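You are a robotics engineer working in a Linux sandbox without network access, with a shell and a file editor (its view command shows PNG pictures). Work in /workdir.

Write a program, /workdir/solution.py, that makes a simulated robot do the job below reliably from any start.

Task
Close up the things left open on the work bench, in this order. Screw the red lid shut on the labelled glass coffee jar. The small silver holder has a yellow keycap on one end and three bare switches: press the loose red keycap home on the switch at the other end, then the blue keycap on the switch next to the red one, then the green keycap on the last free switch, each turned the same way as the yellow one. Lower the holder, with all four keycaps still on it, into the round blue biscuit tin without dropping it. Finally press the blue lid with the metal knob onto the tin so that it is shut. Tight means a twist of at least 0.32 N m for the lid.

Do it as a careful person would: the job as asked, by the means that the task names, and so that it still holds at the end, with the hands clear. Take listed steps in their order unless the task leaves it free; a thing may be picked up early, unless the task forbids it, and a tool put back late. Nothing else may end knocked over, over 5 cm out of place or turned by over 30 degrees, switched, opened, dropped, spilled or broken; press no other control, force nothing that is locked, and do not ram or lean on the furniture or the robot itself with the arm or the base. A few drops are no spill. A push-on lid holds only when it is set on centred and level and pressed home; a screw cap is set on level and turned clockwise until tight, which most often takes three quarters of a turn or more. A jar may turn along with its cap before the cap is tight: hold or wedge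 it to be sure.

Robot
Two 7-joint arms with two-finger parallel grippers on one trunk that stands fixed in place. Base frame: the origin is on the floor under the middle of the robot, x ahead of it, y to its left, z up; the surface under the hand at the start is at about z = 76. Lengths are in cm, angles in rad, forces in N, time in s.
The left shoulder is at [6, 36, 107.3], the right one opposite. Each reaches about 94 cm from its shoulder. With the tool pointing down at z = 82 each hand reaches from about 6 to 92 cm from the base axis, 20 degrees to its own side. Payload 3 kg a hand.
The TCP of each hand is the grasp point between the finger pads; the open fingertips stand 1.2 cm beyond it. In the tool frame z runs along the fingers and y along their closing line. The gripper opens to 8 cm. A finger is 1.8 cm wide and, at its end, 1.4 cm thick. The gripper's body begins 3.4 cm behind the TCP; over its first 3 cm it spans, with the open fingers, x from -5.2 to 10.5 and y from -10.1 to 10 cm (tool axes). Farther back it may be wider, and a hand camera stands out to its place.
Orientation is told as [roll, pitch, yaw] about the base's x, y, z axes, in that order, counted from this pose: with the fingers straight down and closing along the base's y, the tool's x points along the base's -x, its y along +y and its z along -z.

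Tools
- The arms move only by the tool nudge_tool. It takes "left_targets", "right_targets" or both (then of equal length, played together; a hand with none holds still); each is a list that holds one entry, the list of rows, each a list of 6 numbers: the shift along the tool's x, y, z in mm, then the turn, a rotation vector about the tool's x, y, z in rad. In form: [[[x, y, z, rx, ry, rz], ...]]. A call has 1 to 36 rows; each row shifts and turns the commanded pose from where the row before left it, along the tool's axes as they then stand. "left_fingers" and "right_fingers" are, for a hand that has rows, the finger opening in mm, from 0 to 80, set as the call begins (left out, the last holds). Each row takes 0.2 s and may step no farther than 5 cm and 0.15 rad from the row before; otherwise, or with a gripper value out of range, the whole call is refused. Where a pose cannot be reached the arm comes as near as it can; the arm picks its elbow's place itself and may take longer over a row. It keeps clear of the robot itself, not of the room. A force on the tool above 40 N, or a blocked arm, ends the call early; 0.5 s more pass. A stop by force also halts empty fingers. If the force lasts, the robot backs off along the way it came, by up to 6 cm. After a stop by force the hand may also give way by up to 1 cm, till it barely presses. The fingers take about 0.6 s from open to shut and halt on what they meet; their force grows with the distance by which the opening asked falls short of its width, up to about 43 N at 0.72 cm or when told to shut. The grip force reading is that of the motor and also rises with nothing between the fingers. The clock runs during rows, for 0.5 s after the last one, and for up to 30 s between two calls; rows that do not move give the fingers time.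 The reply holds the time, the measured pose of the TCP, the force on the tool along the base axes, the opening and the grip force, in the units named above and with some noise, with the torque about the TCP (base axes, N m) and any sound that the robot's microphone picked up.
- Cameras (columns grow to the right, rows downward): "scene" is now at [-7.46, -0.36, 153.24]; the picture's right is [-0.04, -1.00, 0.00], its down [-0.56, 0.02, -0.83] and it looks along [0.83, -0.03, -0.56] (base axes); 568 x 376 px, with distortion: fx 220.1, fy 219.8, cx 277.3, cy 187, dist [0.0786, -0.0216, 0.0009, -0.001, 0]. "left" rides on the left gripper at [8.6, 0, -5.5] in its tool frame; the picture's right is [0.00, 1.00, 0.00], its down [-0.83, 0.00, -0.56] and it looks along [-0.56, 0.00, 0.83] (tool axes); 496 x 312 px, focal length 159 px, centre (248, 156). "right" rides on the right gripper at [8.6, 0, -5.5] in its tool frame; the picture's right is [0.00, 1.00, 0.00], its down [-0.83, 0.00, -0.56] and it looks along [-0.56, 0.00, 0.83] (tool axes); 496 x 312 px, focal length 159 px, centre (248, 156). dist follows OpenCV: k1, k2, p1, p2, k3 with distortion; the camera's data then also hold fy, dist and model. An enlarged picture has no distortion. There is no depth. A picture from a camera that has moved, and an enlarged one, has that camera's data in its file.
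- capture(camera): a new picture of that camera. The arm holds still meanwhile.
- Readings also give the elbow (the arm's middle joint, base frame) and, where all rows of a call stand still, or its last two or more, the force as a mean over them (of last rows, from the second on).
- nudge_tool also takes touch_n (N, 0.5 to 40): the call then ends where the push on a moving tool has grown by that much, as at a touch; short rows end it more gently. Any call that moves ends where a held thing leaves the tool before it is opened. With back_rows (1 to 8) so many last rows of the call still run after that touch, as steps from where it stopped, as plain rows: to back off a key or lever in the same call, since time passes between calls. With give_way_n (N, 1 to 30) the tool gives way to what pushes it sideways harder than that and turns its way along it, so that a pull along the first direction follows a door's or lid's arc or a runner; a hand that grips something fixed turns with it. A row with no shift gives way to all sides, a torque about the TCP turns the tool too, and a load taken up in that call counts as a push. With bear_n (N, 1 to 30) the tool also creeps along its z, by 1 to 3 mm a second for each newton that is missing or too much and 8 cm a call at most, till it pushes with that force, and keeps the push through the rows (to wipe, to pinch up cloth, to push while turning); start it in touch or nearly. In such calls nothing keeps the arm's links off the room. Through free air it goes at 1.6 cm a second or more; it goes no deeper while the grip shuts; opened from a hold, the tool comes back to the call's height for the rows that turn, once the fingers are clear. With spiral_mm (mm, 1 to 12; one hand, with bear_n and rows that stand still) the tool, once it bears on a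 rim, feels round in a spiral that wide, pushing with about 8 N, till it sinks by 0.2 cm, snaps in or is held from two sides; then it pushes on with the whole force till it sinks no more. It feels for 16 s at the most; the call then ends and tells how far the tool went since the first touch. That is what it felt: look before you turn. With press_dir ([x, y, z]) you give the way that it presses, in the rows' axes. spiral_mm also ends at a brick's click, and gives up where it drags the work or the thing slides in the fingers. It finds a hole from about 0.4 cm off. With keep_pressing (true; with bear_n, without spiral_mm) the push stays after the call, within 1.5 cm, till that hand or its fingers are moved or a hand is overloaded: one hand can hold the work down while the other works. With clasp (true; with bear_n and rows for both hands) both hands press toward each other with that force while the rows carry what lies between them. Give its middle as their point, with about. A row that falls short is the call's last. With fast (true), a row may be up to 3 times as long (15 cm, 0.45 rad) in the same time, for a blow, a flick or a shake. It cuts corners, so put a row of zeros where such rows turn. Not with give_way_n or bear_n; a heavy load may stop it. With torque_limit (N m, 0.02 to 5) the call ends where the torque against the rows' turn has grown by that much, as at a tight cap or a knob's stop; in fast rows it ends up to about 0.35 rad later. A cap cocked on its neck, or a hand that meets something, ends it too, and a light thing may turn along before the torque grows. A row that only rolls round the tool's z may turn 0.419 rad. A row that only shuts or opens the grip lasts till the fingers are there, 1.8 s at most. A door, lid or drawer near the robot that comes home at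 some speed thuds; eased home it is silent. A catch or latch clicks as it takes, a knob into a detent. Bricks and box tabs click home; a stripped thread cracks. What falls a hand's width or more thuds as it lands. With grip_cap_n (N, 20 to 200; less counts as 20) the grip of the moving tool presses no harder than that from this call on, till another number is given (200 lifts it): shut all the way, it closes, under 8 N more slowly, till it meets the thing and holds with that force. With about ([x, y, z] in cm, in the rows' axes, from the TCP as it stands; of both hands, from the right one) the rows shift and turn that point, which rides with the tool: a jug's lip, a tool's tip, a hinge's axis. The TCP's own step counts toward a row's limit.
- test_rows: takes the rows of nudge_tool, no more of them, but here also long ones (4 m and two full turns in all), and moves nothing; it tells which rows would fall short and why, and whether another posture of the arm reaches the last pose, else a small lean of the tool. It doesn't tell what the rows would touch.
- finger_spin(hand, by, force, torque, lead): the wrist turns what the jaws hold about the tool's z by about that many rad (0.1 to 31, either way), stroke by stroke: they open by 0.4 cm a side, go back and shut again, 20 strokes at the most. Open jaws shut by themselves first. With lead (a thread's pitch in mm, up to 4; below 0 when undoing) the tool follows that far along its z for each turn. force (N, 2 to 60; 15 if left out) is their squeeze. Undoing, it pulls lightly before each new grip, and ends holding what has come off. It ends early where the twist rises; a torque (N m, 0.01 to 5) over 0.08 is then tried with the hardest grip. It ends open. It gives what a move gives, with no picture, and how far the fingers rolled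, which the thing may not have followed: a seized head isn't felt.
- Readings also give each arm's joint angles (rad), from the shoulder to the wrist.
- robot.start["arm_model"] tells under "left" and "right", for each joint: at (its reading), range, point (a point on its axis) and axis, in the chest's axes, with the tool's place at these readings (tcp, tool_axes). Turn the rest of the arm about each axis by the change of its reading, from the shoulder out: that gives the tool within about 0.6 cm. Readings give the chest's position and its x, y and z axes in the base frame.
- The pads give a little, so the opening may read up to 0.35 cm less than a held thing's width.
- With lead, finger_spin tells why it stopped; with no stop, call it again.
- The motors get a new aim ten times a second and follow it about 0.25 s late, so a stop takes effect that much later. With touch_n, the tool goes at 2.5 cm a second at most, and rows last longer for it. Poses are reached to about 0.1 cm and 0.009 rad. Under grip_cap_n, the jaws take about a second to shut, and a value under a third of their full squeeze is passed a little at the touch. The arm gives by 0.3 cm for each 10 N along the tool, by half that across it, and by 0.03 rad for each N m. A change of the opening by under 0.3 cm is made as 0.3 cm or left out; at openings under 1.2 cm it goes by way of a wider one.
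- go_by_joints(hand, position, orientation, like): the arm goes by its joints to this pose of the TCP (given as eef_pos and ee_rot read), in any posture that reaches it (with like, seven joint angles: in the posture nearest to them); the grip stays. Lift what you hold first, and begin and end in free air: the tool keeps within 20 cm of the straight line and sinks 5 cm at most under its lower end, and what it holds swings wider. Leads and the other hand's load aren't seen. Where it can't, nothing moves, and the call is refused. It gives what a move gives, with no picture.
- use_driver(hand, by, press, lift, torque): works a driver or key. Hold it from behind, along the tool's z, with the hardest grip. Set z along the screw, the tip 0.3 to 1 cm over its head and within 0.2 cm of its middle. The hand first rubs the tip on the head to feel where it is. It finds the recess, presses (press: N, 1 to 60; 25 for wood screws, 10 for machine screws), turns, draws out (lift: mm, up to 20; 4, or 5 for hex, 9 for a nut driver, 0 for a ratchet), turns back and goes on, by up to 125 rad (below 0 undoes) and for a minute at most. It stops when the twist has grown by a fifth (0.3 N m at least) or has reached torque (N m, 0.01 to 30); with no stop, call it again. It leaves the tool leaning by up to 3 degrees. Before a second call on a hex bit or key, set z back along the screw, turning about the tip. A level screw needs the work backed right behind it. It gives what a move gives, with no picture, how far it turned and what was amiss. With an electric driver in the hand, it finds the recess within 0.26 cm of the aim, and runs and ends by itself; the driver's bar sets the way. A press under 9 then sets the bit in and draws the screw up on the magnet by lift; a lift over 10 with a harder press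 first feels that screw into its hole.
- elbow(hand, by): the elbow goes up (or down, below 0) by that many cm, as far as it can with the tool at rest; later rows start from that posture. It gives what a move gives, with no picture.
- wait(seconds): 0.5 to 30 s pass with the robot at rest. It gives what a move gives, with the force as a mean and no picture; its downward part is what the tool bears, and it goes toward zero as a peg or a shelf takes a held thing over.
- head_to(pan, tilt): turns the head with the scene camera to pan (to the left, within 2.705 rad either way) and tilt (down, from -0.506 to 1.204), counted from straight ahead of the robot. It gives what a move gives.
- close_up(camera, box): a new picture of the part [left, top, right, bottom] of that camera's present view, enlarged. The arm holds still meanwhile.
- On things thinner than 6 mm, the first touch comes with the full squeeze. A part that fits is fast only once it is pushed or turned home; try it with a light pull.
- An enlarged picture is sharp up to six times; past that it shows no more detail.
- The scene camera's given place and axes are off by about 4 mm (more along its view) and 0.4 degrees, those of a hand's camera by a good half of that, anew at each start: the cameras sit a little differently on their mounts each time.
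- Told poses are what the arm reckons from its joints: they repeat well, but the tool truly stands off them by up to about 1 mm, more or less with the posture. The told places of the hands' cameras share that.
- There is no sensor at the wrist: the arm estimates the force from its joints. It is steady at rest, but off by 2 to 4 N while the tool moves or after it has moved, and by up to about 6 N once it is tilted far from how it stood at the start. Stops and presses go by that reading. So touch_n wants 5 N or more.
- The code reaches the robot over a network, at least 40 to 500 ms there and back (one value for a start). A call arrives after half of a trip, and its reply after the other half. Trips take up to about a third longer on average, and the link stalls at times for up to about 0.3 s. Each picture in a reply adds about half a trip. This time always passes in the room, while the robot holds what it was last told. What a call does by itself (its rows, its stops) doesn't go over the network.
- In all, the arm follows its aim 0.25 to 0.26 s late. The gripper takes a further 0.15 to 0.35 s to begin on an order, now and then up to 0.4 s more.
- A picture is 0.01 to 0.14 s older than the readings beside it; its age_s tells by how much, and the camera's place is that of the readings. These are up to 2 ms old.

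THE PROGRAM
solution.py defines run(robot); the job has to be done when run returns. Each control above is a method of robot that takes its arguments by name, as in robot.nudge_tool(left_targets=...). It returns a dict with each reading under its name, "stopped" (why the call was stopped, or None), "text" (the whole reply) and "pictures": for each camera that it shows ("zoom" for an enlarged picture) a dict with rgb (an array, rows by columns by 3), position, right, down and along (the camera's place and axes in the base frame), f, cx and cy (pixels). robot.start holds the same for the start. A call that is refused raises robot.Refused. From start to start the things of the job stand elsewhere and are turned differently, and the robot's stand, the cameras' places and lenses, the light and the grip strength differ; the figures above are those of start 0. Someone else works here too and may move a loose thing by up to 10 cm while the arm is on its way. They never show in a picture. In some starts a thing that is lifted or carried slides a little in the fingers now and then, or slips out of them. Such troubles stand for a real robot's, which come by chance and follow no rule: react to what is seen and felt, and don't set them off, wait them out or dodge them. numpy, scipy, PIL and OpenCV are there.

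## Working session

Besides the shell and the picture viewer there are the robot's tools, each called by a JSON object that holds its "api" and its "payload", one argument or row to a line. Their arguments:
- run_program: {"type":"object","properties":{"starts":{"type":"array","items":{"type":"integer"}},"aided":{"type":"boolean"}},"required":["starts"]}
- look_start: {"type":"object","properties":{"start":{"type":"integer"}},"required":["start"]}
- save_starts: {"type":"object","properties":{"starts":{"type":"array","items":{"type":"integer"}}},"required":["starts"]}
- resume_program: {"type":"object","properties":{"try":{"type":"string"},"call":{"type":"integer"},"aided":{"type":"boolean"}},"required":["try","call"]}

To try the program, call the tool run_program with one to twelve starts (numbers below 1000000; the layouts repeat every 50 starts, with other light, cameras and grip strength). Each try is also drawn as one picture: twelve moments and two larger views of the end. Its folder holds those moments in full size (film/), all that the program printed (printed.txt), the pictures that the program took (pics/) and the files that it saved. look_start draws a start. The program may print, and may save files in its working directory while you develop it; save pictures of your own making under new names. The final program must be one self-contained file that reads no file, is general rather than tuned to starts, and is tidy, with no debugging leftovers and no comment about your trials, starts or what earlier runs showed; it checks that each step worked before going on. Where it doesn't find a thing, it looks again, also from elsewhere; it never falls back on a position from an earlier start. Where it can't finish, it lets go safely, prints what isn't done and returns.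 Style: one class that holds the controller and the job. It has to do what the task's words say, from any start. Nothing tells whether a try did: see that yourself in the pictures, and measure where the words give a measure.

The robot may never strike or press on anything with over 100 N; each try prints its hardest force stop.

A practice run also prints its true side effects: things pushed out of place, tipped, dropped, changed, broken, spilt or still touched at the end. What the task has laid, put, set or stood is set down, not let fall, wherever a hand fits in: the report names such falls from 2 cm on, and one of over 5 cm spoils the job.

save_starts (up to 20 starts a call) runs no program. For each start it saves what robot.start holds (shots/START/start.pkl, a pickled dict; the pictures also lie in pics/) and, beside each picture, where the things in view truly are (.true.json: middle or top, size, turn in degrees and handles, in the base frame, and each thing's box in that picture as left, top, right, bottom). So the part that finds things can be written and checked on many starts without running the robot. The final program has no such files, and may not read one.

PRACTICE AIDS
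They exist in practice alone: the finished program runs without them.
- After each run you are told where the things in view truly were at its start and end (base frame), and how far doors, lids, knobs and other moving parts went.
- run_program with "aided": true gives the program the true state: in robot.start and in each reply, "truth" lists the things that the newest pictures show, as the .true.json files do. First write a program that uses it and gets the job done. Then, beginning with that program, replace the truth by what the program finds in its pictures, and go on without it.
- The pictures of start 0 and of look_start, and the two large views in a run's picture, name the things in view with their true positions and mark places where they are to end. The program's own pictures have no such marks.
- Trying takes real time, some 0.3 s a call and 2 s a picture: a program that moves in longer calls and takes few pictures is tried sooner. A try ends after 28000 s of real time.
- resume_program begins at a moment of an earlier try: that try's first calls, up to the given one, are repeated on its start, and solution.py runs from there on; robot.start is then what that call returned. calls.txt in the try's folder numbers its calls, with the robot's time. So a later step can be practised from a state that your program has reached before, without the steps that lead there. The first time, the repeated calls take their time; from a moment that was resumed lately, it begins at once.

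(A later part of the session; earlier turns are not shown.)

View /tmp/m.png

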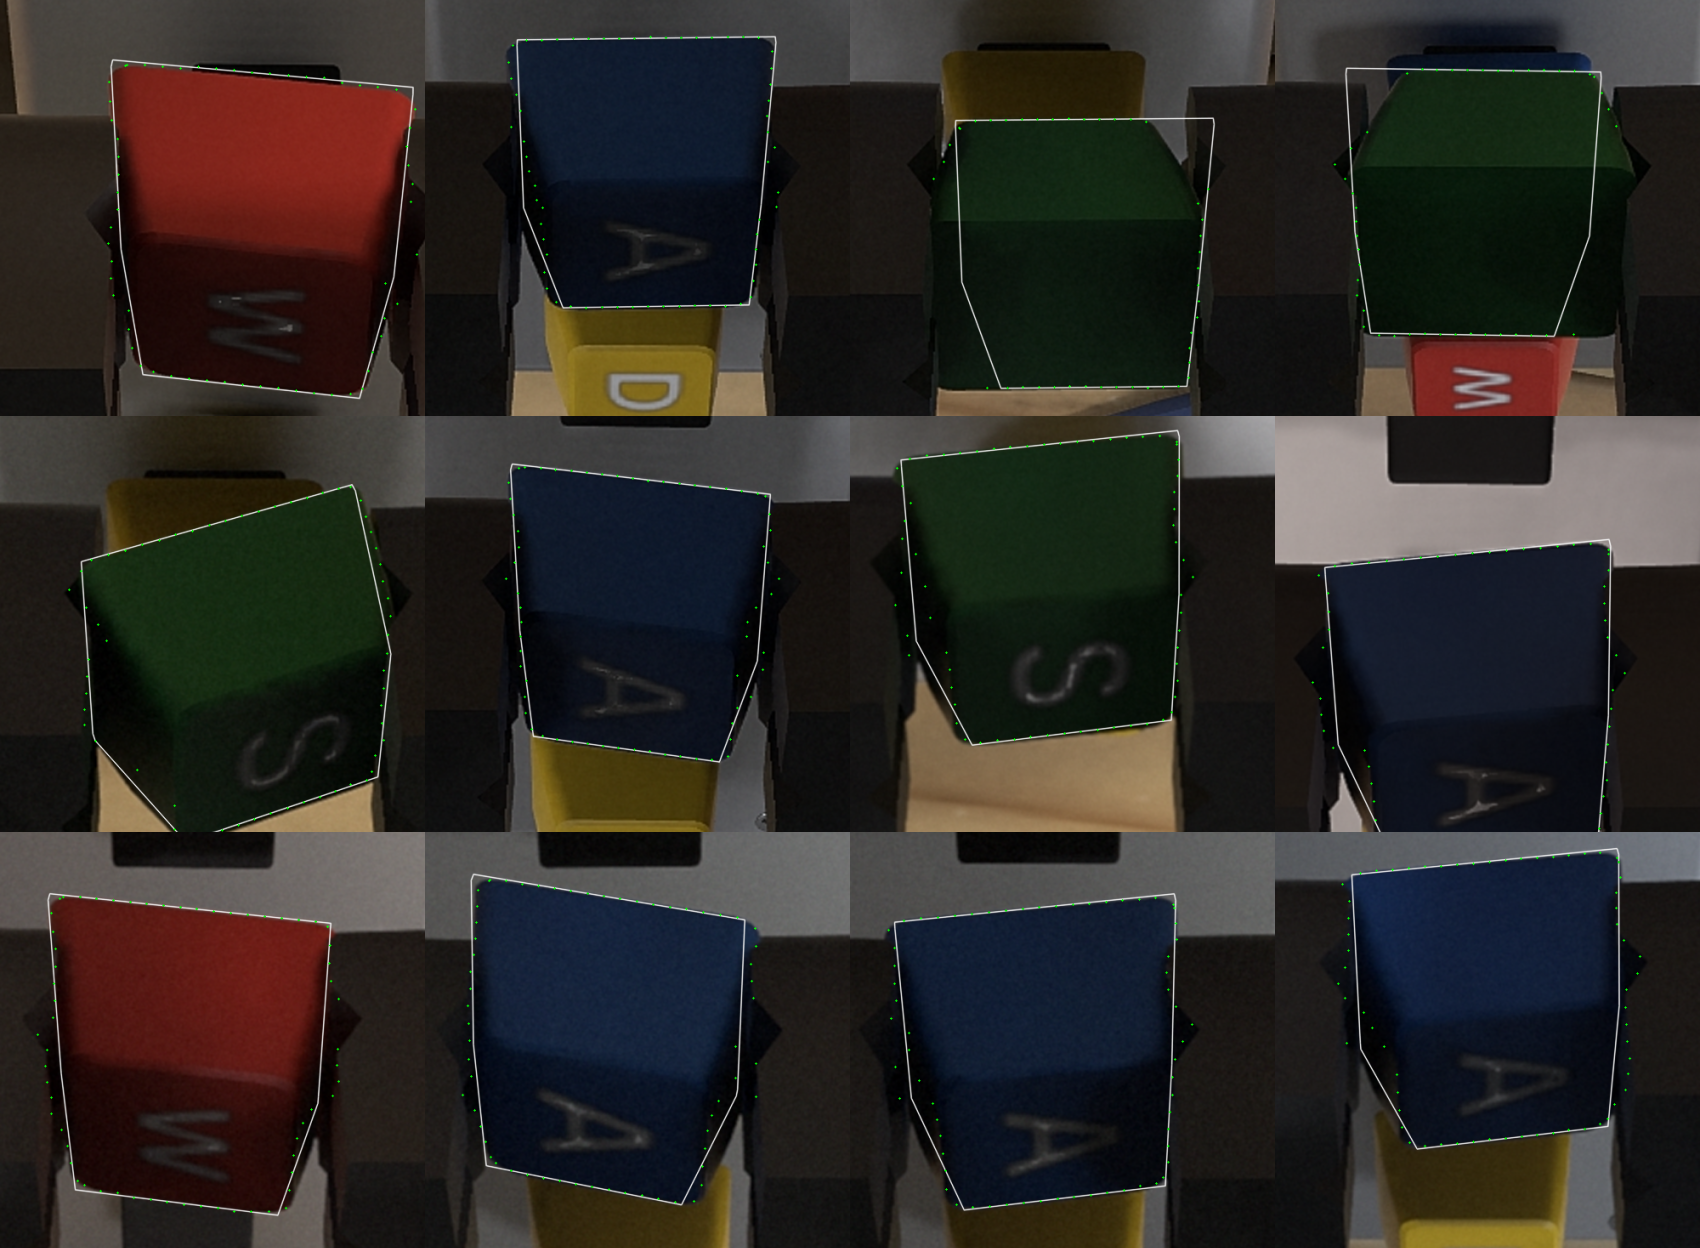

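```bash
cd /workdir && ls && cat parts/00_head.py parts/10_arms.py
```

```text
__pycache__
build.sh
cal.pkl
cal.py
cal2.pkl
data.py
dev.py
ev.py
ev2.py
ev3.py
ev4.py
ident.py
job.py
kin.py
lab.py
lab2.py
last.sh
lg.sh
lib.py
mont.py
parts
pics
rect.py
runs
shots
sm.sh
sn.py
sol_aided.py
solution.py
start0
tinclear.py
tr.py
vis0.py
vp.py
"""Screw the coffee jar shut, fit three keycaps, pack their holder into the tin and shut the tin.

Lengths are in cm and angles in rad, in the base frame.
A pose of a hand is [x, y, z, yaw, pitch, roll]; a positive pitch raises the camera's side.
A place of a thing is [x, y, z of its underside, yaw].
A grip is a hand's pose on a thing: (shift along its x, height over its underside, yaw, pitch).
"""
from contextlib import contextmanager, suppress
from itertools import combinations, product, takewhile

import cv2
import numpy as np
from scipy import ndimage
from scipy.optimize import least_squares
from scipy.spatial import ConvexHull
from scipy.spatial.transform import Rotation

PI = np.pi
HANDS = ('left', 'right')
SIDE = {'left': 1, 'right': -1}
OTHER = {'left': 'right', 'right': 'left'}
DOWN = np.diag([-1.0, 1.0, -1.0])
UP = np.array([0, 0, 1.0, 0, 0, 0])
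TURN = np.array([0, 0, 0, 1.0, 0, 0])

# The robot.
TIP = 1.2                           # fingertips beyond the TCP
WRIST_BACK, WRIST_OUT = 20.7, 8.8   # the wrist, behind the TCP and off the tool's axis
STRETCH = 69.5                      # most that is asked between shoulder and wrist
TWIST = (-3.4, 2.0)                 # used range of the last joint
SIDE_POSTURE = np.array([0.34, 0.46, -0.19, 2.0, -2.46, 0.91, -0.34])

# The things.
TABLE = 76.0
CAPS = ('red keycap', 'blue keycap', 'green keycap')
SWITCH = {'red keycap': -3.9, 'blue keycap': -1.3, 'green keycap': 1.3, 'yellow keycap': 3.9}
CAP_SEAT, CAP_HEIGHT = 2.0, 0.95    # a fitted keycap's underside over the holder's; its height
SKEWS = (0, 0.18, -0.18, 0.35, -0.35)   # how far off square the fingers may meet a keycap
JAR_RIM, JAR_WAIST, LID_SEAT = 16.3, 6.3, 14.35
TIN_FLOOR, TIN_RIM, TIN_SEAT = 0.4, 8.5, 7.05
CLUTTER_HEIGHT = 4.0
# Upright cylinders that enclose each thing: (shift along its x, radius, height).
BULK = {'jar': [(0, 4.0, 13.0), (0, 3.3, 16.8)],
        'red lid': [(0, 3.3, 2.6)],
        'tin': [(0, 9.8, TIN_RIM)],
        'blue lid': [(0, 10.1, 1.8), (0, 1.1, 3.4)],
        'holder': [(x, 2.6, 2.95) for x in (-4.4, -2.2, 0, 2.2, 4.4)],
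        **{cap: [(0, 1.15, 1.0)] for cap in CAPS}}
# How each thing is taken: finger opening in mm, least and most gap when held, height to look from.
HANDLING = {'jar': (80, 6.1, 6.8, 7.0), 'red lid': (80, 6.1, 6.8, 8.0),
            'blue lid': (46, 1.8, 2.3, 8.0), 'holder': (58, 3.9, 4.45, 7.0),
            **{cap: (28, 1.58, 1.76, 4.5) for cap in CAPS}}

# The grid of the map of the bench.
MAP_X, MAP_Y, CELL = (25.0, 105.0), (-60.0, 80.0), 0.5


class Trouble(Exception):
    """A step did not go as planned."""


def wrap(angle):
    return (angle + PI) % (2 * PI) - PI


def heading(yaw):
    return np.array([np.cos(yaw), np.sin(yaw), 0.0])


def tool_axes(pose):
    return Rotation.from_euler('ZXY', [pose[3], pose[5], pose[4]]).as_matrix() @ DOWN


def pose_on(place, grip):
    shift, height, yaw, pitch = grip
    return np.r_[place[:3] + shift * heading(place[3]) + [0, 0, height], place[3] + yaw, pitch, 0]


def squared(name, grip):
    """The grip that results: a keycap turns square to the fingers as they shut."""
    shift, height, yaw, pitch = grip
    return shift, height, round(2 * yaw / PI) * PI / 2 if name in CAPS else yaw, pitch


def ring(radius, z, count=16):
    angles = np.arange(count) * 2 * PI / count
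    return np.c_[radius * np.cos(angles), radius * np.sin(angles), np.full(count, float(z))]


def between(start, end, step, turn):
    """Evenly spaced poses from after start up to end."""
    change = end - start
    count = max(1, np.linalg.norm(change[:3]) / step, np.linalg.norm(change[3:]) / turn)
    count = int(np.ceil(count - 1e-6))
    return [start + change * (i + 1) / count for i in range(count)]


def hand_points(opening):
    """Points on the hand's outline in the tool frame, at a finger opening in mm."""
    half = opening / 20
    fingers = product((-0.9, 0.9), (-1, 1), ((0, TIP), (1.4, TIP), (2.0, -1.0), (2.7, -3.4)))
    points = [(x, side * (half + out), z) for x, side, (out, z) in fingers]
    for y in np.linspace(-10.2, 10.2, 13):
        thick = 3.2 - 0.9 * (y / 10.2) ** 2
        points += [(side * x, y, z) for side in (-1, 1)
                   for x, z in ((1.8, -3.4), (thick, -5.0), (thick, -10.0))]
    points += product([-5.2], (-1.8, 0, 1.8), (-4.4, -9.0))
    points += [(x, y, z) for y in (-1.2, 1.2)
               for x, z in ((9.0, -4.6), (7.2, -6.0), (11.0, -6.6), (5.0, -8.0))]
    return np.vstack([points, ring(5.3, -11.0), ring(5.3, -15.0)])


# The wrist housing: outward from the shoulder, to the left, and toward the fingers.
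WRIST_POINTS = np.array([(5.3 * np.sin(a), y, 5.3 * np.cos(a))
                         for a in np.linspace(-1.5, 1.5, 7) for y in np.linspace(-12, 5.5, 6)])


class BenchJob:
    """Controller and job."""

    def __init__(self, robot):
        self.robot = robot
        self.state = dict(robot.start)
        model, chest = robot.start['arm_model'], np.array(robot.start['chest position'])
        self.shoulder = {hand: chest + model[hand]['point'][0] for hand in HANDS}
        self.aim = {hand: self.measured(hand) for hand in HANDS}
        self.opening = dict.fromkeys(HANDS, 80)
        self.held = dict.fromkeys(HANDS)        # (name, grip, where it was taken from)
        self.parked = dict.fromkeys(HANDS, False)
        self.bracing = None                     # the hand that lies sideways at the jar
        self.places = {}                        # where each free-standing thing is
        self.fitted = []                        # keycaps pressed home so far
        self.lid_on = False
        self.jar_home = None
        self.clutter = self.table_edge = None   # distance maps
        self.start_eyes()

    # ---------------------------------------------------------------- arms

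    def call(self, name, **arguments):
        reply = getattr(self.robot, name)(**arguments)
        self.state.update(reply)
        return reply

    def gap(self, hand):
        return self.state[hand + '_finger_gap']

    def snapped(self):
        return any(line.startswith('heard') and ('snap' in line or 'click' in line)
                   for line in self.state['text'].splitlines())

    def azimuth(self, hand, point):
        return np.arctan2(point[1] - self.shoulder[hand][1], point[0] - self.shoulder[hand][0])

    def unwound(self, hand, pose):
        """The same pose, with its yaw counted as the last joint has to reach it."""
        pose = np.array(pose, float)
        middle = self.azimuth(hand, pose) + SIDE[hand] * np.mean(TWIST)
        pose[3] = middle + wrap(pose[3] - middle)
        return pose

    def measured(self, hand):
        turned = Rotation.from_euler('xyz', self.state[hand + '_ee_rot'])
        yaw, roll, pitch = turned.as_euler('ZXY')
        return self.unwound(hand, [*self.state[hand + '_eef_pos'], yaw, pitch, roll])

    def error(self, hand):
        error = self.aim[hand] - self.measured(hand)
        error[3:] = wrap(error[3:])
        return error

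    def follow(self, hand, path, step=4.0, turn=0.13, rest=0, fingers=None, **options):
        """Go straight through the poses of the path; False if the robot stopped the move."""
        if fingers is not None:
            self.opening[hand] = fingers
            options[hand + '_fingers'] = fingers
        self.parked[hand] = False
        rows, now = [], self.aim[hand].copy()
        for goal in path:
            goal = self.unwound(hand, goal)
            if np.abs(goal - now).max() < 1e-6:
                continue
            for pose in between(now, goal, step, turn):
                axes = tool_axes(now)
                twist = Rotation.from_matrix(axes.T @ tool_axes(pose)).as_rotvec()
                rows.append([*(10 * axes.T @ (pose - now)[:3]).tolist(), *twist.tolist()])
                now = pose
        rows += [[0.0] * 6] * max(rest, int(not rows))
        for first in range(0, len(rows), 36):
            targets = {hand + '_targets': [rows[first:first + 36]]}
            if self.call('nudge_tool', **targets, **options)['stopped']:
                self.aim[hand] = self.measured(hand)
                return False
        self.aim[hand] = now
        return True

    def move(self, hand, *path, **options):
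        """A move through free air, which has to arrive with its load."""
        arrived = self.follow(hand, path, **options)
        self.check_hold(hand)
        if not arrived or np.linalg.norm(self.error(hand)[:3]) > 0.8:
            self.aim[hand] = self.measured(hand)
            raise Trouble(f'the {hand} hand did not get where it was sent')

    def settle(self, hand):
        """Take out what is left between the hand's aim and its measured pose."""
        for _ in range(3):
            aim, error = self.aim[hand].copy(), self.error(hand)
            if np.linalg.norm(error[:3]) < 0.06 and np.linalg.norm(error[3:]) < 0.007:
                break
            self.move(hand, aim + 0.6 * error)
            self.aim[hand] = aim

    def set_fingers(self, hand, opening, rest=2):
        return self.follow(hand, [], fingers=opening, rest=rest)

    def lower(self, hand, z, step=0.25, touch=6):
        """Go down to z or to a touch; gives the height reached."""
        goal = self.aim[hand].copy()
        goal[2] = z
        self.follow(hand, [goal], step=step, touch_n=touch)
        return self.measured(hand)[2]

    def press(self, hand, depths):
        """Push down from a touch by these depths in turn until it snaps, then ease off."""
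        touch = self.aim[hand].copy()
        touch[2] = self.measured(hand)[2]
        home = self.snapped()
        for depth in depths:
            if not home:
                self.follow(hand, [touch - depth * UP], step=0.1, rest=2)
                home = self.snapped()
        touch[2] = self.measured(hand)[2]
        self.follow(hand, [touch], step=0.2)
        return home

    def check_hold(self, hand):
        if self.held[hand]:
            name = self.held[hand][0]
            least = HANDLING[name][1] - (0.06 if name in CAPS else 0.3)
            if self.gap(hand) < least or self.state[hand + '_grasp_force'] < 2.5:
                raise Trouble(f'the {name} slipped')

    def raise_elbow(self, hand):
        """Bring the elbow back up if it has drifted sideways."""
        across = heading(self.azimuth(hand, self.aim[hand]) + PI / 2)
        if abs((self.state[hand + '_elbow'] - self.shoulder[hand]) @ across) > 9:
            self.call('elbow', hand=hand, by=25)

    def park(self, hand):
        """Take a hand out of the way, to its own side."""
        if not self.parked[hand]:
            self.travel(hand, [38, 44 * SIDE[hand], TABLE + 32, 0, 0, 0], alone=False)
            self.parked[hand] = True
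```

```bash
cd /workdir && cat parts/20_plan.py parts/30_jar.py
```

```text
    # ------------------------------------------------------------ planning

    def wrist(self, hand, pose):
        """The wrist's position at this pose, and the way from there out to the tool's axis."""
        along = tool_axes(pose)[:, 2]
        behind = pose[:3] - WRIST_BACK * along
        out = behind - self.shoulder[hand]
        out -= (out @ along) * along
        out /= np.linalg.norm(out)
        return behind - WRIST_OUT * out, out

    def slack(self, hand, pose):
        """How much reach is to spare at a pose; below 0 if the arm is not to go there."""
        wrist, out = self.wrist(hand, pose)
        axes = tool_axes(pose)
        twist = SIDE[hand] * np.arctan2(-out @ axes[:, 1], -out @ axes[:, 0])
        spare_twist = (TWIST[1] - TWIST[0]) / 2 - abs(wrap(twist - np.mean(TWIST)))
        distance = np.linalg.norm(wrist - self.shoulder[hand])
        return min(STRETCH - distance, distance - 22, 12 * spare_twist)

    @staticmethod
    def map_value(grid, points):
        cells = (points[:, :2] - [MAP_X[0], MAP_Y[0]]) / CELL
        return ndimage.map_coordinates(grid, cells.T, order=1, mode='nearest')

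    def clearance(self, points, ignore=()):
        """The least distance from the points to the things and the clutter on the bench."""
        above = points[:, 2] - TABLE - CLUTTER_HEIGHT
        least = np.maximum(self.map_value(self.clutter, points), above).min()
        for name, place in self.places.items():
            if name in ignore:
                continue
            for shift, radius, height in BULK[name]:
                offset = points - place[:3] - shift * heading(place[3])
                beside = np.hypot(offset[:, 0], offset[:, 1]) - radius
                least = min(least, np.maximum(beside, offset[:, 2] - height).min())
        return least

    def wrist_points(self, hand, pose):
        wrist, out = self.wrist(hand, pose)
        along = tool_axes(pose)[:, 2]
        return wrist + WRIST_POINTS @ np.array([out, np.cross(out, along), along])

    def arm_points(self, hand, pose, opening):
        return np.vstack([pose[:3] + hand_points(opening) @ tool_axes(pose).T,
                          self.wrist_points(hand, pose)])

    @staticmethod
    def footprint(name, place):
        return np.vstack([place[:3] + shift * heading(place[3]) + ring(radius * part, 0, 20)
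                          for shift, radius, _ in BULK[name] for part in (1, 0.6, 0.2)])

    def merit(self, hand, pose, name, ignore=()):
        """How well a hand can work at a pose on the named thing; below 0 if it cannot."""
        slack = self.slack(hand, pose)
        if slack < 0:
            return slack
        room = self.clearance(self.arm_points(hand, pose, HANDLING[name][0]), (name, *ignore)) - 0.45
        return room if room < 0 else min(room, 1.5) + 0.3 * min(slack, 6)

    def is_clear(self, hand, pose, opening):
        """Whether the arm and its load can pass through a pose."""
        points, margin = self.arm_points(hand, pose, opening), 1.0
        if self.held[hand]:
            name, (shift, height, yaw, _), _ = self.held[hand]
            centre = pose[:3] - shift * heading(pose[3] - yaw) - [0, 0, height]
            points, margin = np.vstack([points, self.footprint(name, np.r_[centre, pose[3] - yaw])]), 0.4
        return self.clearance(points) > margin and self.slack(hand, pose) > -1.5

    def travel(self, hand, goal, alone=True, **options):
        """Go to a pose by the lowest clear way; a load stays low for as long as it can."""
        if alone:
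            self.park(OTHER[hand])
        self.raise_elbow(hand)
        start, goal = self.aim[hand].copy(), self.unwound(hand, goal)
        opening = max(self.opening[hand], options.get('fingers', 0))
        lead = []
        if self.held[hand] and goal[2] > start[2] + 1:
            poses = between(start, np.r_[goal[:2], start[2], goal[3:]], 1.0, 0.1)
            poses = list(takewhile(lambda pose: self.is_clear(hand, pose, opening), poses))
            lead = poses[-3:-2]
        for first in [*lead, start]:
            across = np.cross((goal - first)[:3], [0, 0, 1])
            across = np.r_[across / (np.linalg.norm(across) + 1e-6), 0, 0, 0]
            for more, detour in product((0, 1, 2, 3.5, 5, 7, 10, 14, 18, 22), (0, 4, -4, 8, -8, 13, -13)):
                path = [first.copy(), (first + goal) / 2 + detour * across, goal.copy()]
                for pose in path:
                    pose[2] = max(first[2], goal[2]) + more
                poses = [path[0], *between(path[0], path[1], 1.5, 0.15),
                         *between(path[1], path[2], 1.5, 0.15)]
                if all(self.is_clear(hand, pose, opening) for pose in poses):
                    return self.move(hand, first, *path, goal, **options)
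        raise Trouble(f'no clear way for the {hand} hand')

    def grips(self, name):
        """The (merit, hand, grip) by which a thing can be taken where it is, best first."""
        place = self.places[name]
        if name in CAPS:
            grips = [(0, TIP, turn * PI / 2 + skew, 0) for turn in range(4) for skew in SKEWS]
        elif name == 'holder':
            grips = [(shift, 0.55 + TIP * np.cos(pitch) + 0.9 * np.sin(abs(pitch)), yaw, pitch)
                     for shift in (0, -2.2, 2.2) for yaw in (0, PI) for pitch in (0, 0.26, -0.26)]
        else:
            height = {'red lid': 2.0, 'jar': LID_SEAT + 1.75, 'blue lid': 3.2}[name]
            grips = [(0, height, yaw, 0) for yaw in np.arange(24) * PI / 12]
        options = [(self.merit(hand, pose_on(place, grip), name), hand, grip)
                   for hand in HANDS for grip in grips]
        return self.ranked(name, options)

    @staticmethod
    def ranked(name, options, least=0.0):
        """The workable (merit, hand, grip), best first; plain grips count for more."""
        def rank(option):
            merit, _, (shift, _, yaw, pitch) = option
            askew = 1.5 * abs(np.sin(yaw)) + 0.5 * abs(np.sin(2 * yaw)) if name in CAPS else 0
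            return 0.2 * abs(shift) + abs(pitch) + askew - merit

        return sorted((option for option in options if option[0] >= least), key=rank)

    @contextmanager
    def imagined(self, name, place):
        """Plan as if a thing stood at another place, or (with None) were not there."""
        before = dict(self.places)
        self.places.pop(name, None)
        if place is not None:
            self.places[name] = place
        try:
            yield
        finally:
            self.places = before

    def is_free(self, name, place, margin=1.0):
        points = self.footprint(name, place)
        return (self.map_value(self.table_edge, points).min() > 2
                and self.clearance(points, [name]) > margin)

    def free_places(self, name, start, turns=(0,)):
        """Free places for a thing on the table, the nearest to start first."""
        steps = np.arange(-24, 25, 1.5)
        changes = np.array(list(product(steps, steps, [0], turns)))
        effort = np.hypot(changes[:, 0], changes[:, 1]) + 3 * np.abs(changes[:, 3])
        for change in changes[np.argsort(effort)][:2500]:
            place = np.r_[start[:2], TABLE, start[3]] + change
            if self.is_free(name, place, 2.5 if name in CAPS else 1.2):
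                yield place

    # ------------------------------------------------------------ handling

    def fetch(self, name, choose):
        """Take a thing once a look from over it confirms its place; choose() gives (hand, grip)."""
        opening, _, _, hover = HANDLING[name]
        for _ in range(8):
            hand, grip = choose()
            expected = self.places[name].copy()
            self.travel(hand, pose_on(expected, grip) + hover * UP, fingers=opening)
            self.look(hand, name)
            change = self.places[name] - expected
            if (np.linalg.norm(change[:3]) < 1.2 and abs(wrap(change[3])) < 0.2
                    and self.merit(hand, pose_on(self.places[name], grip), name) > -0.25):
                if self.take(hand, name, grip):
                    return hand, squared(name, grip)
                self.look(hand, name)
        raise Trouble(f'the {name} cannot be taken')

    def take(self, hand, name, grip):
        """Go down on a thing from the hovering pose and grip it; back there if that fails."""
        opening, least, most, _ = HANDLING[name]
        pose = pose_on(self.places[name], grip)
        over = pose.copy()
        over[2] = self.aim[hand][2]
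        self.move(hand, over)
        short = 0.35 if name in CAPS else 0.0
        if self.lower(hand, pose[2] + short, step=0.45, touch=9) < pose[2] + short + 0.3:
            self.settle(hand)
            if name in CAPS:
                self.pinch_keycap(hand, pose)
            else:
                self.set_fingers(hand, 0, rest=5)
            if least < self.gap(hand) < most:
                self.held[hand] = (name, squared(name, grip), self.places.pop(name))
                return True
            self.set_fingers(hand, opening, rest=3)
        self.move(hand, over, step=1.2)
        return False

    def pinch_keycap(self, hand, pose):
        """A keycap tapers and holds only at its lowest edge: pinch it lightly, tips on the table."""
        self.set_fingers(hand, 19.5)
        for depth in (0.3, 0.55, 0.8):
            self.follow(hand, [pose - depth * UP], step=0.12, rest=1)
            if self.error(hand)[2] < -0.12:
                break
        pose = pose.copy()
        pose[2] = self.measured(hand)[2] - 0.04
        self.follow(hand, [pose], rest=1)
        self.set_fingers(hand, 14.5, rest=3)
        self.follow(hand, [pose + 0.55 * UP], step=0.25, rest=2)

    def let_go(self, hand, place=None):
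        """Open the fingers and rise; the thing is then taken to be at the place given."""
        name = self.held[hand][0]
        self.held[hand] = None
        if place is not None:
            self.places[name] = place
        self.set_fingers(hand, HANDLING[name][0], rest=3)
        self.move(hand, self.aim[hand] + 3.5 * UP, step=1.2)

    def set_down(self, hand, place):
        """Carry the held thing low over the table to a place, and stand it there."""
        name, grip, _ = self.held[hand]
        pose = pose_on(place, grip)
        self.travel(hand, pose + 0.5 * UP, step=1.5, turn=0.1)
        self.lower(hand, pose[2] - (0.1 if name in CAPS else 0.4), step=0.15)
        self.let_go(hand, place)

    def relocate(self, name, good, turns=(0,), start=None):
        """Move a thing to the nearest free place at which good() holds."""
        plan = {}

        def choose():
            options = self.grips(name)
            origin = self.places[name] if start is None else start
            for place in self.free_places(name, origin, turns) if options else ():
                with self.imagined(name, place):
                    if not good():
                        continue
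                for _, hand, grip in options:
                    if self.merit(hand, pose_on(place, squared(name, grip)), name) >= 0:
                        plan['place'] = place
                        return hand, grip
            raise Trouble(f'no way to move the {name} to a better place')

        hand, grip = self.fetch(name, choose)
        self.set_down(hand, plan['place'])
        self.look(hand, name)

    # ------------------------------------------------------------- the jar

    def close_jar(self):
        if not self.lid_on:
            hand = self.put_lid_on()
            self.run_lid_down(hand)
        self.tighten_lid()

    def put_lid_on(self):
        """Take the red lid and slip it over the jar's neck."""
        def choose():
            over_jar = np.r_[self.places['jar'][:2], TABLE + 20]
            for _, hand, grip in self.grips('red lid'):
                if self.slack(hand, np.r_[over_jar, self.azimuth(hand, over_jar), 0, 0]) > 0:
                    return hand, grip
            raise Trouble('no hand reaches both the red lid and the jar')

        hand, grip = self.fetch('red lid', choose)
        for attempt in range(8):
            if attempt % 2 == 0:
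                self.look_into_jar(hand)
                offset = self.lid_offset(hand)
            jar = self.places['jar']
            yaw = self.azimuth(hand, jar) + max(SIDE[hand] * np.array(TWIST)) - 0.3
            nudge = 0.14 * heading(attempt * PI / 4 + yaw) * (attempt % 2)
            rim = np.r_[jar[:3] + nudge + [0, 0, JAR_RIM + grip[1]], yaw, 0, 0]
            rim[:3] -= tool_axes(rim) @ offset
            self.travel(hand, rim + 0.9 * UP, step=2.5)
            self.settle(hand)
            seat = rim[2] - JAR_RIM + LID_SEAT
            reached = self.lower(hand, seat - 0.3, touch=5)
            if reached > seat + 0.6:
                reached = self.coax_lid(hand, seat)
            self.check_hold(hand)
            if reached < seat + 0.6:
                return hand
            self.move(hand, self.aim[hand] + 1.0 * UP, step=0.5)
        raise Trouble('the red lid does not go over the neck')

    def look_into_jar(self, hand):
        """Find the jar's mouth with the hand's camera straight over it."""
        for _ in range(4):
            jar = self.places['jar'].copy()
            views = [np.r_[jar[:3] + 7 * heading(yaw) + [0, 0, JAR_RIM + 5.5], yaw, 0, 0]
                     for yaw in self.aim[hand][3] + np.arange(-12, 12) * PI / 12]
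            views = [self.unwound(hand, view) for view in views if self.slack(hand, view) > 0]
            if not views:
                raise Trouble('the jar is out of reach')
            self.travel(hand, max(views, key=lambda view: view[3]), step=3)
            self.look(hand, 'jar')
            if np.linalg.norm(self.places['jar'][:2] - jar[:2]) < 1.5:
                return
        raise Trouble('the jar is not where it was seen')

    def coax_lid(self, hand, seat):
        """Turn the lid to and fro under a light push, so that it drops off the rim."""
        pose = self.aim[hand] - 0.15 * UP
        self.follow(hand, [pose, pose - 0.6 * TURN, pose - 0.05 * TURN], turn=0.08)
        if self.error(hand)[2] < -0.09:
            return self.measured(hand)[2]
        return self.lower(hand, seat - 0.3, touch=5)

    def run_lid_down(self, hand):
        """Turn the lid clockwise through the wrist's range, pushing so that the jar stays."""
        pose = self.aim[hand].copy()
        pose[2] = self.measured(hand)[2] - 0.45
        end = pose - 0.3 * UP
        end[3] = self.azimuth(hand, pose) + min(SIDE[hand] * np.array(TWIST)) + 0.2
        self.follow(hand, [pose], step=0.15)
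        self.follow(hand, [end], turn=0.14)
        pose = self.aim[hand].copy()
        pose[2] = self.measured(hand)[2]
        self.follow(hand, [pose], step=0.2)
        self.lid_on = True
        self.places['jar'] = np.r_[pose[:2], TABLE, 0]
        self.let_go(hand)

    def side_pose(self, place, approach):
        """The pose of a hand that holds the jar's waist, coming level along approach."""
        return np.r_[place[:3] - heading(approach) + [0, 0, JAR_WAIST], approach + PI, 1.5, 0]

    def plan_brace(self, hand):
        """The nearest place where the other hand can hold the jar while this one turns the lid."""
        helper, jar = OTHER[hand], self.places['jar']
        for place in [jar, *self.free_places('jar', jar)]:
            if not 62 < np.linalg.norm((place[:3] - self.shoulder[helper])[:2]) < 86:
                continue
            for swing in (0.35, 0.55, 0.15):
                approach = self.azimuth(helper, place) + SIDE[helper] * swing
                pose = self.side_pose(place, approach)
                body = np.vstack([hand_points(80), ring(5.3, -20), ring(5.3, -26)])
                body = pose[:3] + body @ tool_axes(pose).T
                lane = np.vstack([body - back * heading(approach) for back in (0, 2.5, 5, 7.5)])
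                if self.clearance(lane, ['jar']) < 0.5:
                    continue
                for yaw in (approach, approach + PI):
                    ends = [np.r_[place[:3] + [0, 0, JAR_RIM], yaw + end, 0, 0] for end in (-0.5, 0.5)]
                    if all(self.slack(hand, end) > 0 for end in ends):
                        return place, approach, yaw
        return None

    def tighten_lid(self):
        """Hold the jar with one hand and turn the lid with the other until it is tight."""
        plan = {}

        def choose():
            jar = self.places['jar']
            for hand in sorted(HANDS, key=lambda h: np.linalg.norm(jar[:3] - self.shoulder[h])):
                options = [grip for _, h, grip in self.grips('jar') if h == hand]
                plan['brace'] = options and self.plan_brace(hand)
                if plan['brace']:
                    stays = plan['brace'][0] is jar
                    plan['stays'] = stays
                    yaw = plan['brace'][2] + 0.5 - jar[3]
                    return hand, min(options, key=lambda grip: abs(wrap(grip[2] - yaw)))
            raise Trouble('no room to hold the jar')

        hand, grip = self.fetch('jar', choose)
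        place, approach, yaw = plan['brace']
        if plan['stays']:
            place = self.held[hand][2]
        else:
            pose = pose_on(place, grip)
            self.travel(hand, pose + 0.7 * UP, step=1.5)
            self.lower(hand, pose[2] - 0.4, step=0.15)
            self.check_hold(hand)
        self.held[hand], self.places['jar'] = None, place
        self.set_fingers(hand, 80, rest=3)
        first = np.r_[self.aim[hand][:3], yaw + 0.5, 0, 0]
        self.move(hand, first)
        self.brace_jar(OTHER[hand], place, approach)
        self.twist_tight(hand, self.aim[hand].copy())
        self.release_jar()
        self.move(hand, self.aim[hand] + 4 * UP)
        self.return_jar()

    def brace_jar(self, hand, place, approach):
        pose = self.side_pose(place, approach)
        back = pose - np.r_[7.5 * heading(approach), 0, 0, 0]
        posture = SIDE_POSTURE.copy()
        posture[0] -= SIDE[hand] * self.azimuth(hand, place)
        highs = [back - np.r_[away * heading(approach), 0, 0, 0] + up * UP
                 for away, up in ((10, 17), (6, 15), (16, 17), (10, 22), (20, 22))]
        parking = self.aim[hand].copy(), self.state[hand + '_joint angles']
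        self.swing_to(hand, highs, posture)
        self.bracing = (hand, back, self.aim[hand].copy(), *parking)
        self.move(hand, back + 7 * UP, fingers=80)
        if not self.follow(hand, [back, pose], step=0.5, touch_n=12):
            raise Trouble('the hand met something on its way to the jar')
        self.set_fingers(hand, 0, rest=5)
        if not 6.9 < self.gap(hand) < 7.8:
            raise Trouble('the jar is not held at its waist')

    def swing_to(self, hand, poses, posture):
        """Change the arm's posture in free air, going to the first pose that it can."""
        for pose in poses:
            angles = Rotation.from_matrix(tool_axes(pose) @ DOWN).as_euler('xyz')
            with suppress(self.robot.Refused):
                self.call('go_by_joints', hand=hand, position=pose[:3].tolist(),
                          orientation=angles.tolist(), like=[float(q) for q in posture])
                self.aim[hand] = self.measured(hand)
                return
        raise Trouble(f'the {hand} arm cannot change its posture')

    def twist_tight(self, hand, first):
        """Turn stroke by stroke until the twist stops the hand twice running."""
        for _ in range(10):
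            self.set_fingers(hand, 0, rest=4)
            if not 6.0 < self.gap(hand) < 6.9:
                raise Trouble('the red lid is not between the fingers')
            end, stops = first - TURN, []
            while len(stops) < 4 and not self.follow(hand, [end], turn=0.04, torque_limit=0.7):
                stops.append(self.aim[hand][3])
                if len(stops) > 1 and stops[-2] - stops[-1] < 0.15:
                    self.set_fingers(hand, 80, rest=3)
                    return
            self.set_fingers(hand, 80, rest=3)
            self.move(hand, first)
        raise Trouble('the red lid does not come tight')

    def release_jar(self):
        hand, back, high, parking, posture = self.bracing
        self.set_fingers(hand, 80, rest=4)
        if self.aim[hand][2] < back[2] + 6:
            self.follow(hand, [back, back + 7 * UP], step=1.5)
        self.follow(hand, [high])
        self.swing_to(hand, [parking + up * UP for up in (0, 3, -3, 6)], posture)
        self.bracing, self.parked[hand] = None, True

    def return_jar(self):
        """Stand the jar back where it was found, if it has been moved from there."""
        if np.linalg.norm(self.places['jar'][:2] - self.jar_home[:2]) > 2.0:
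            self.relocate('jar', lambda: True, start=self.jar_home)
```

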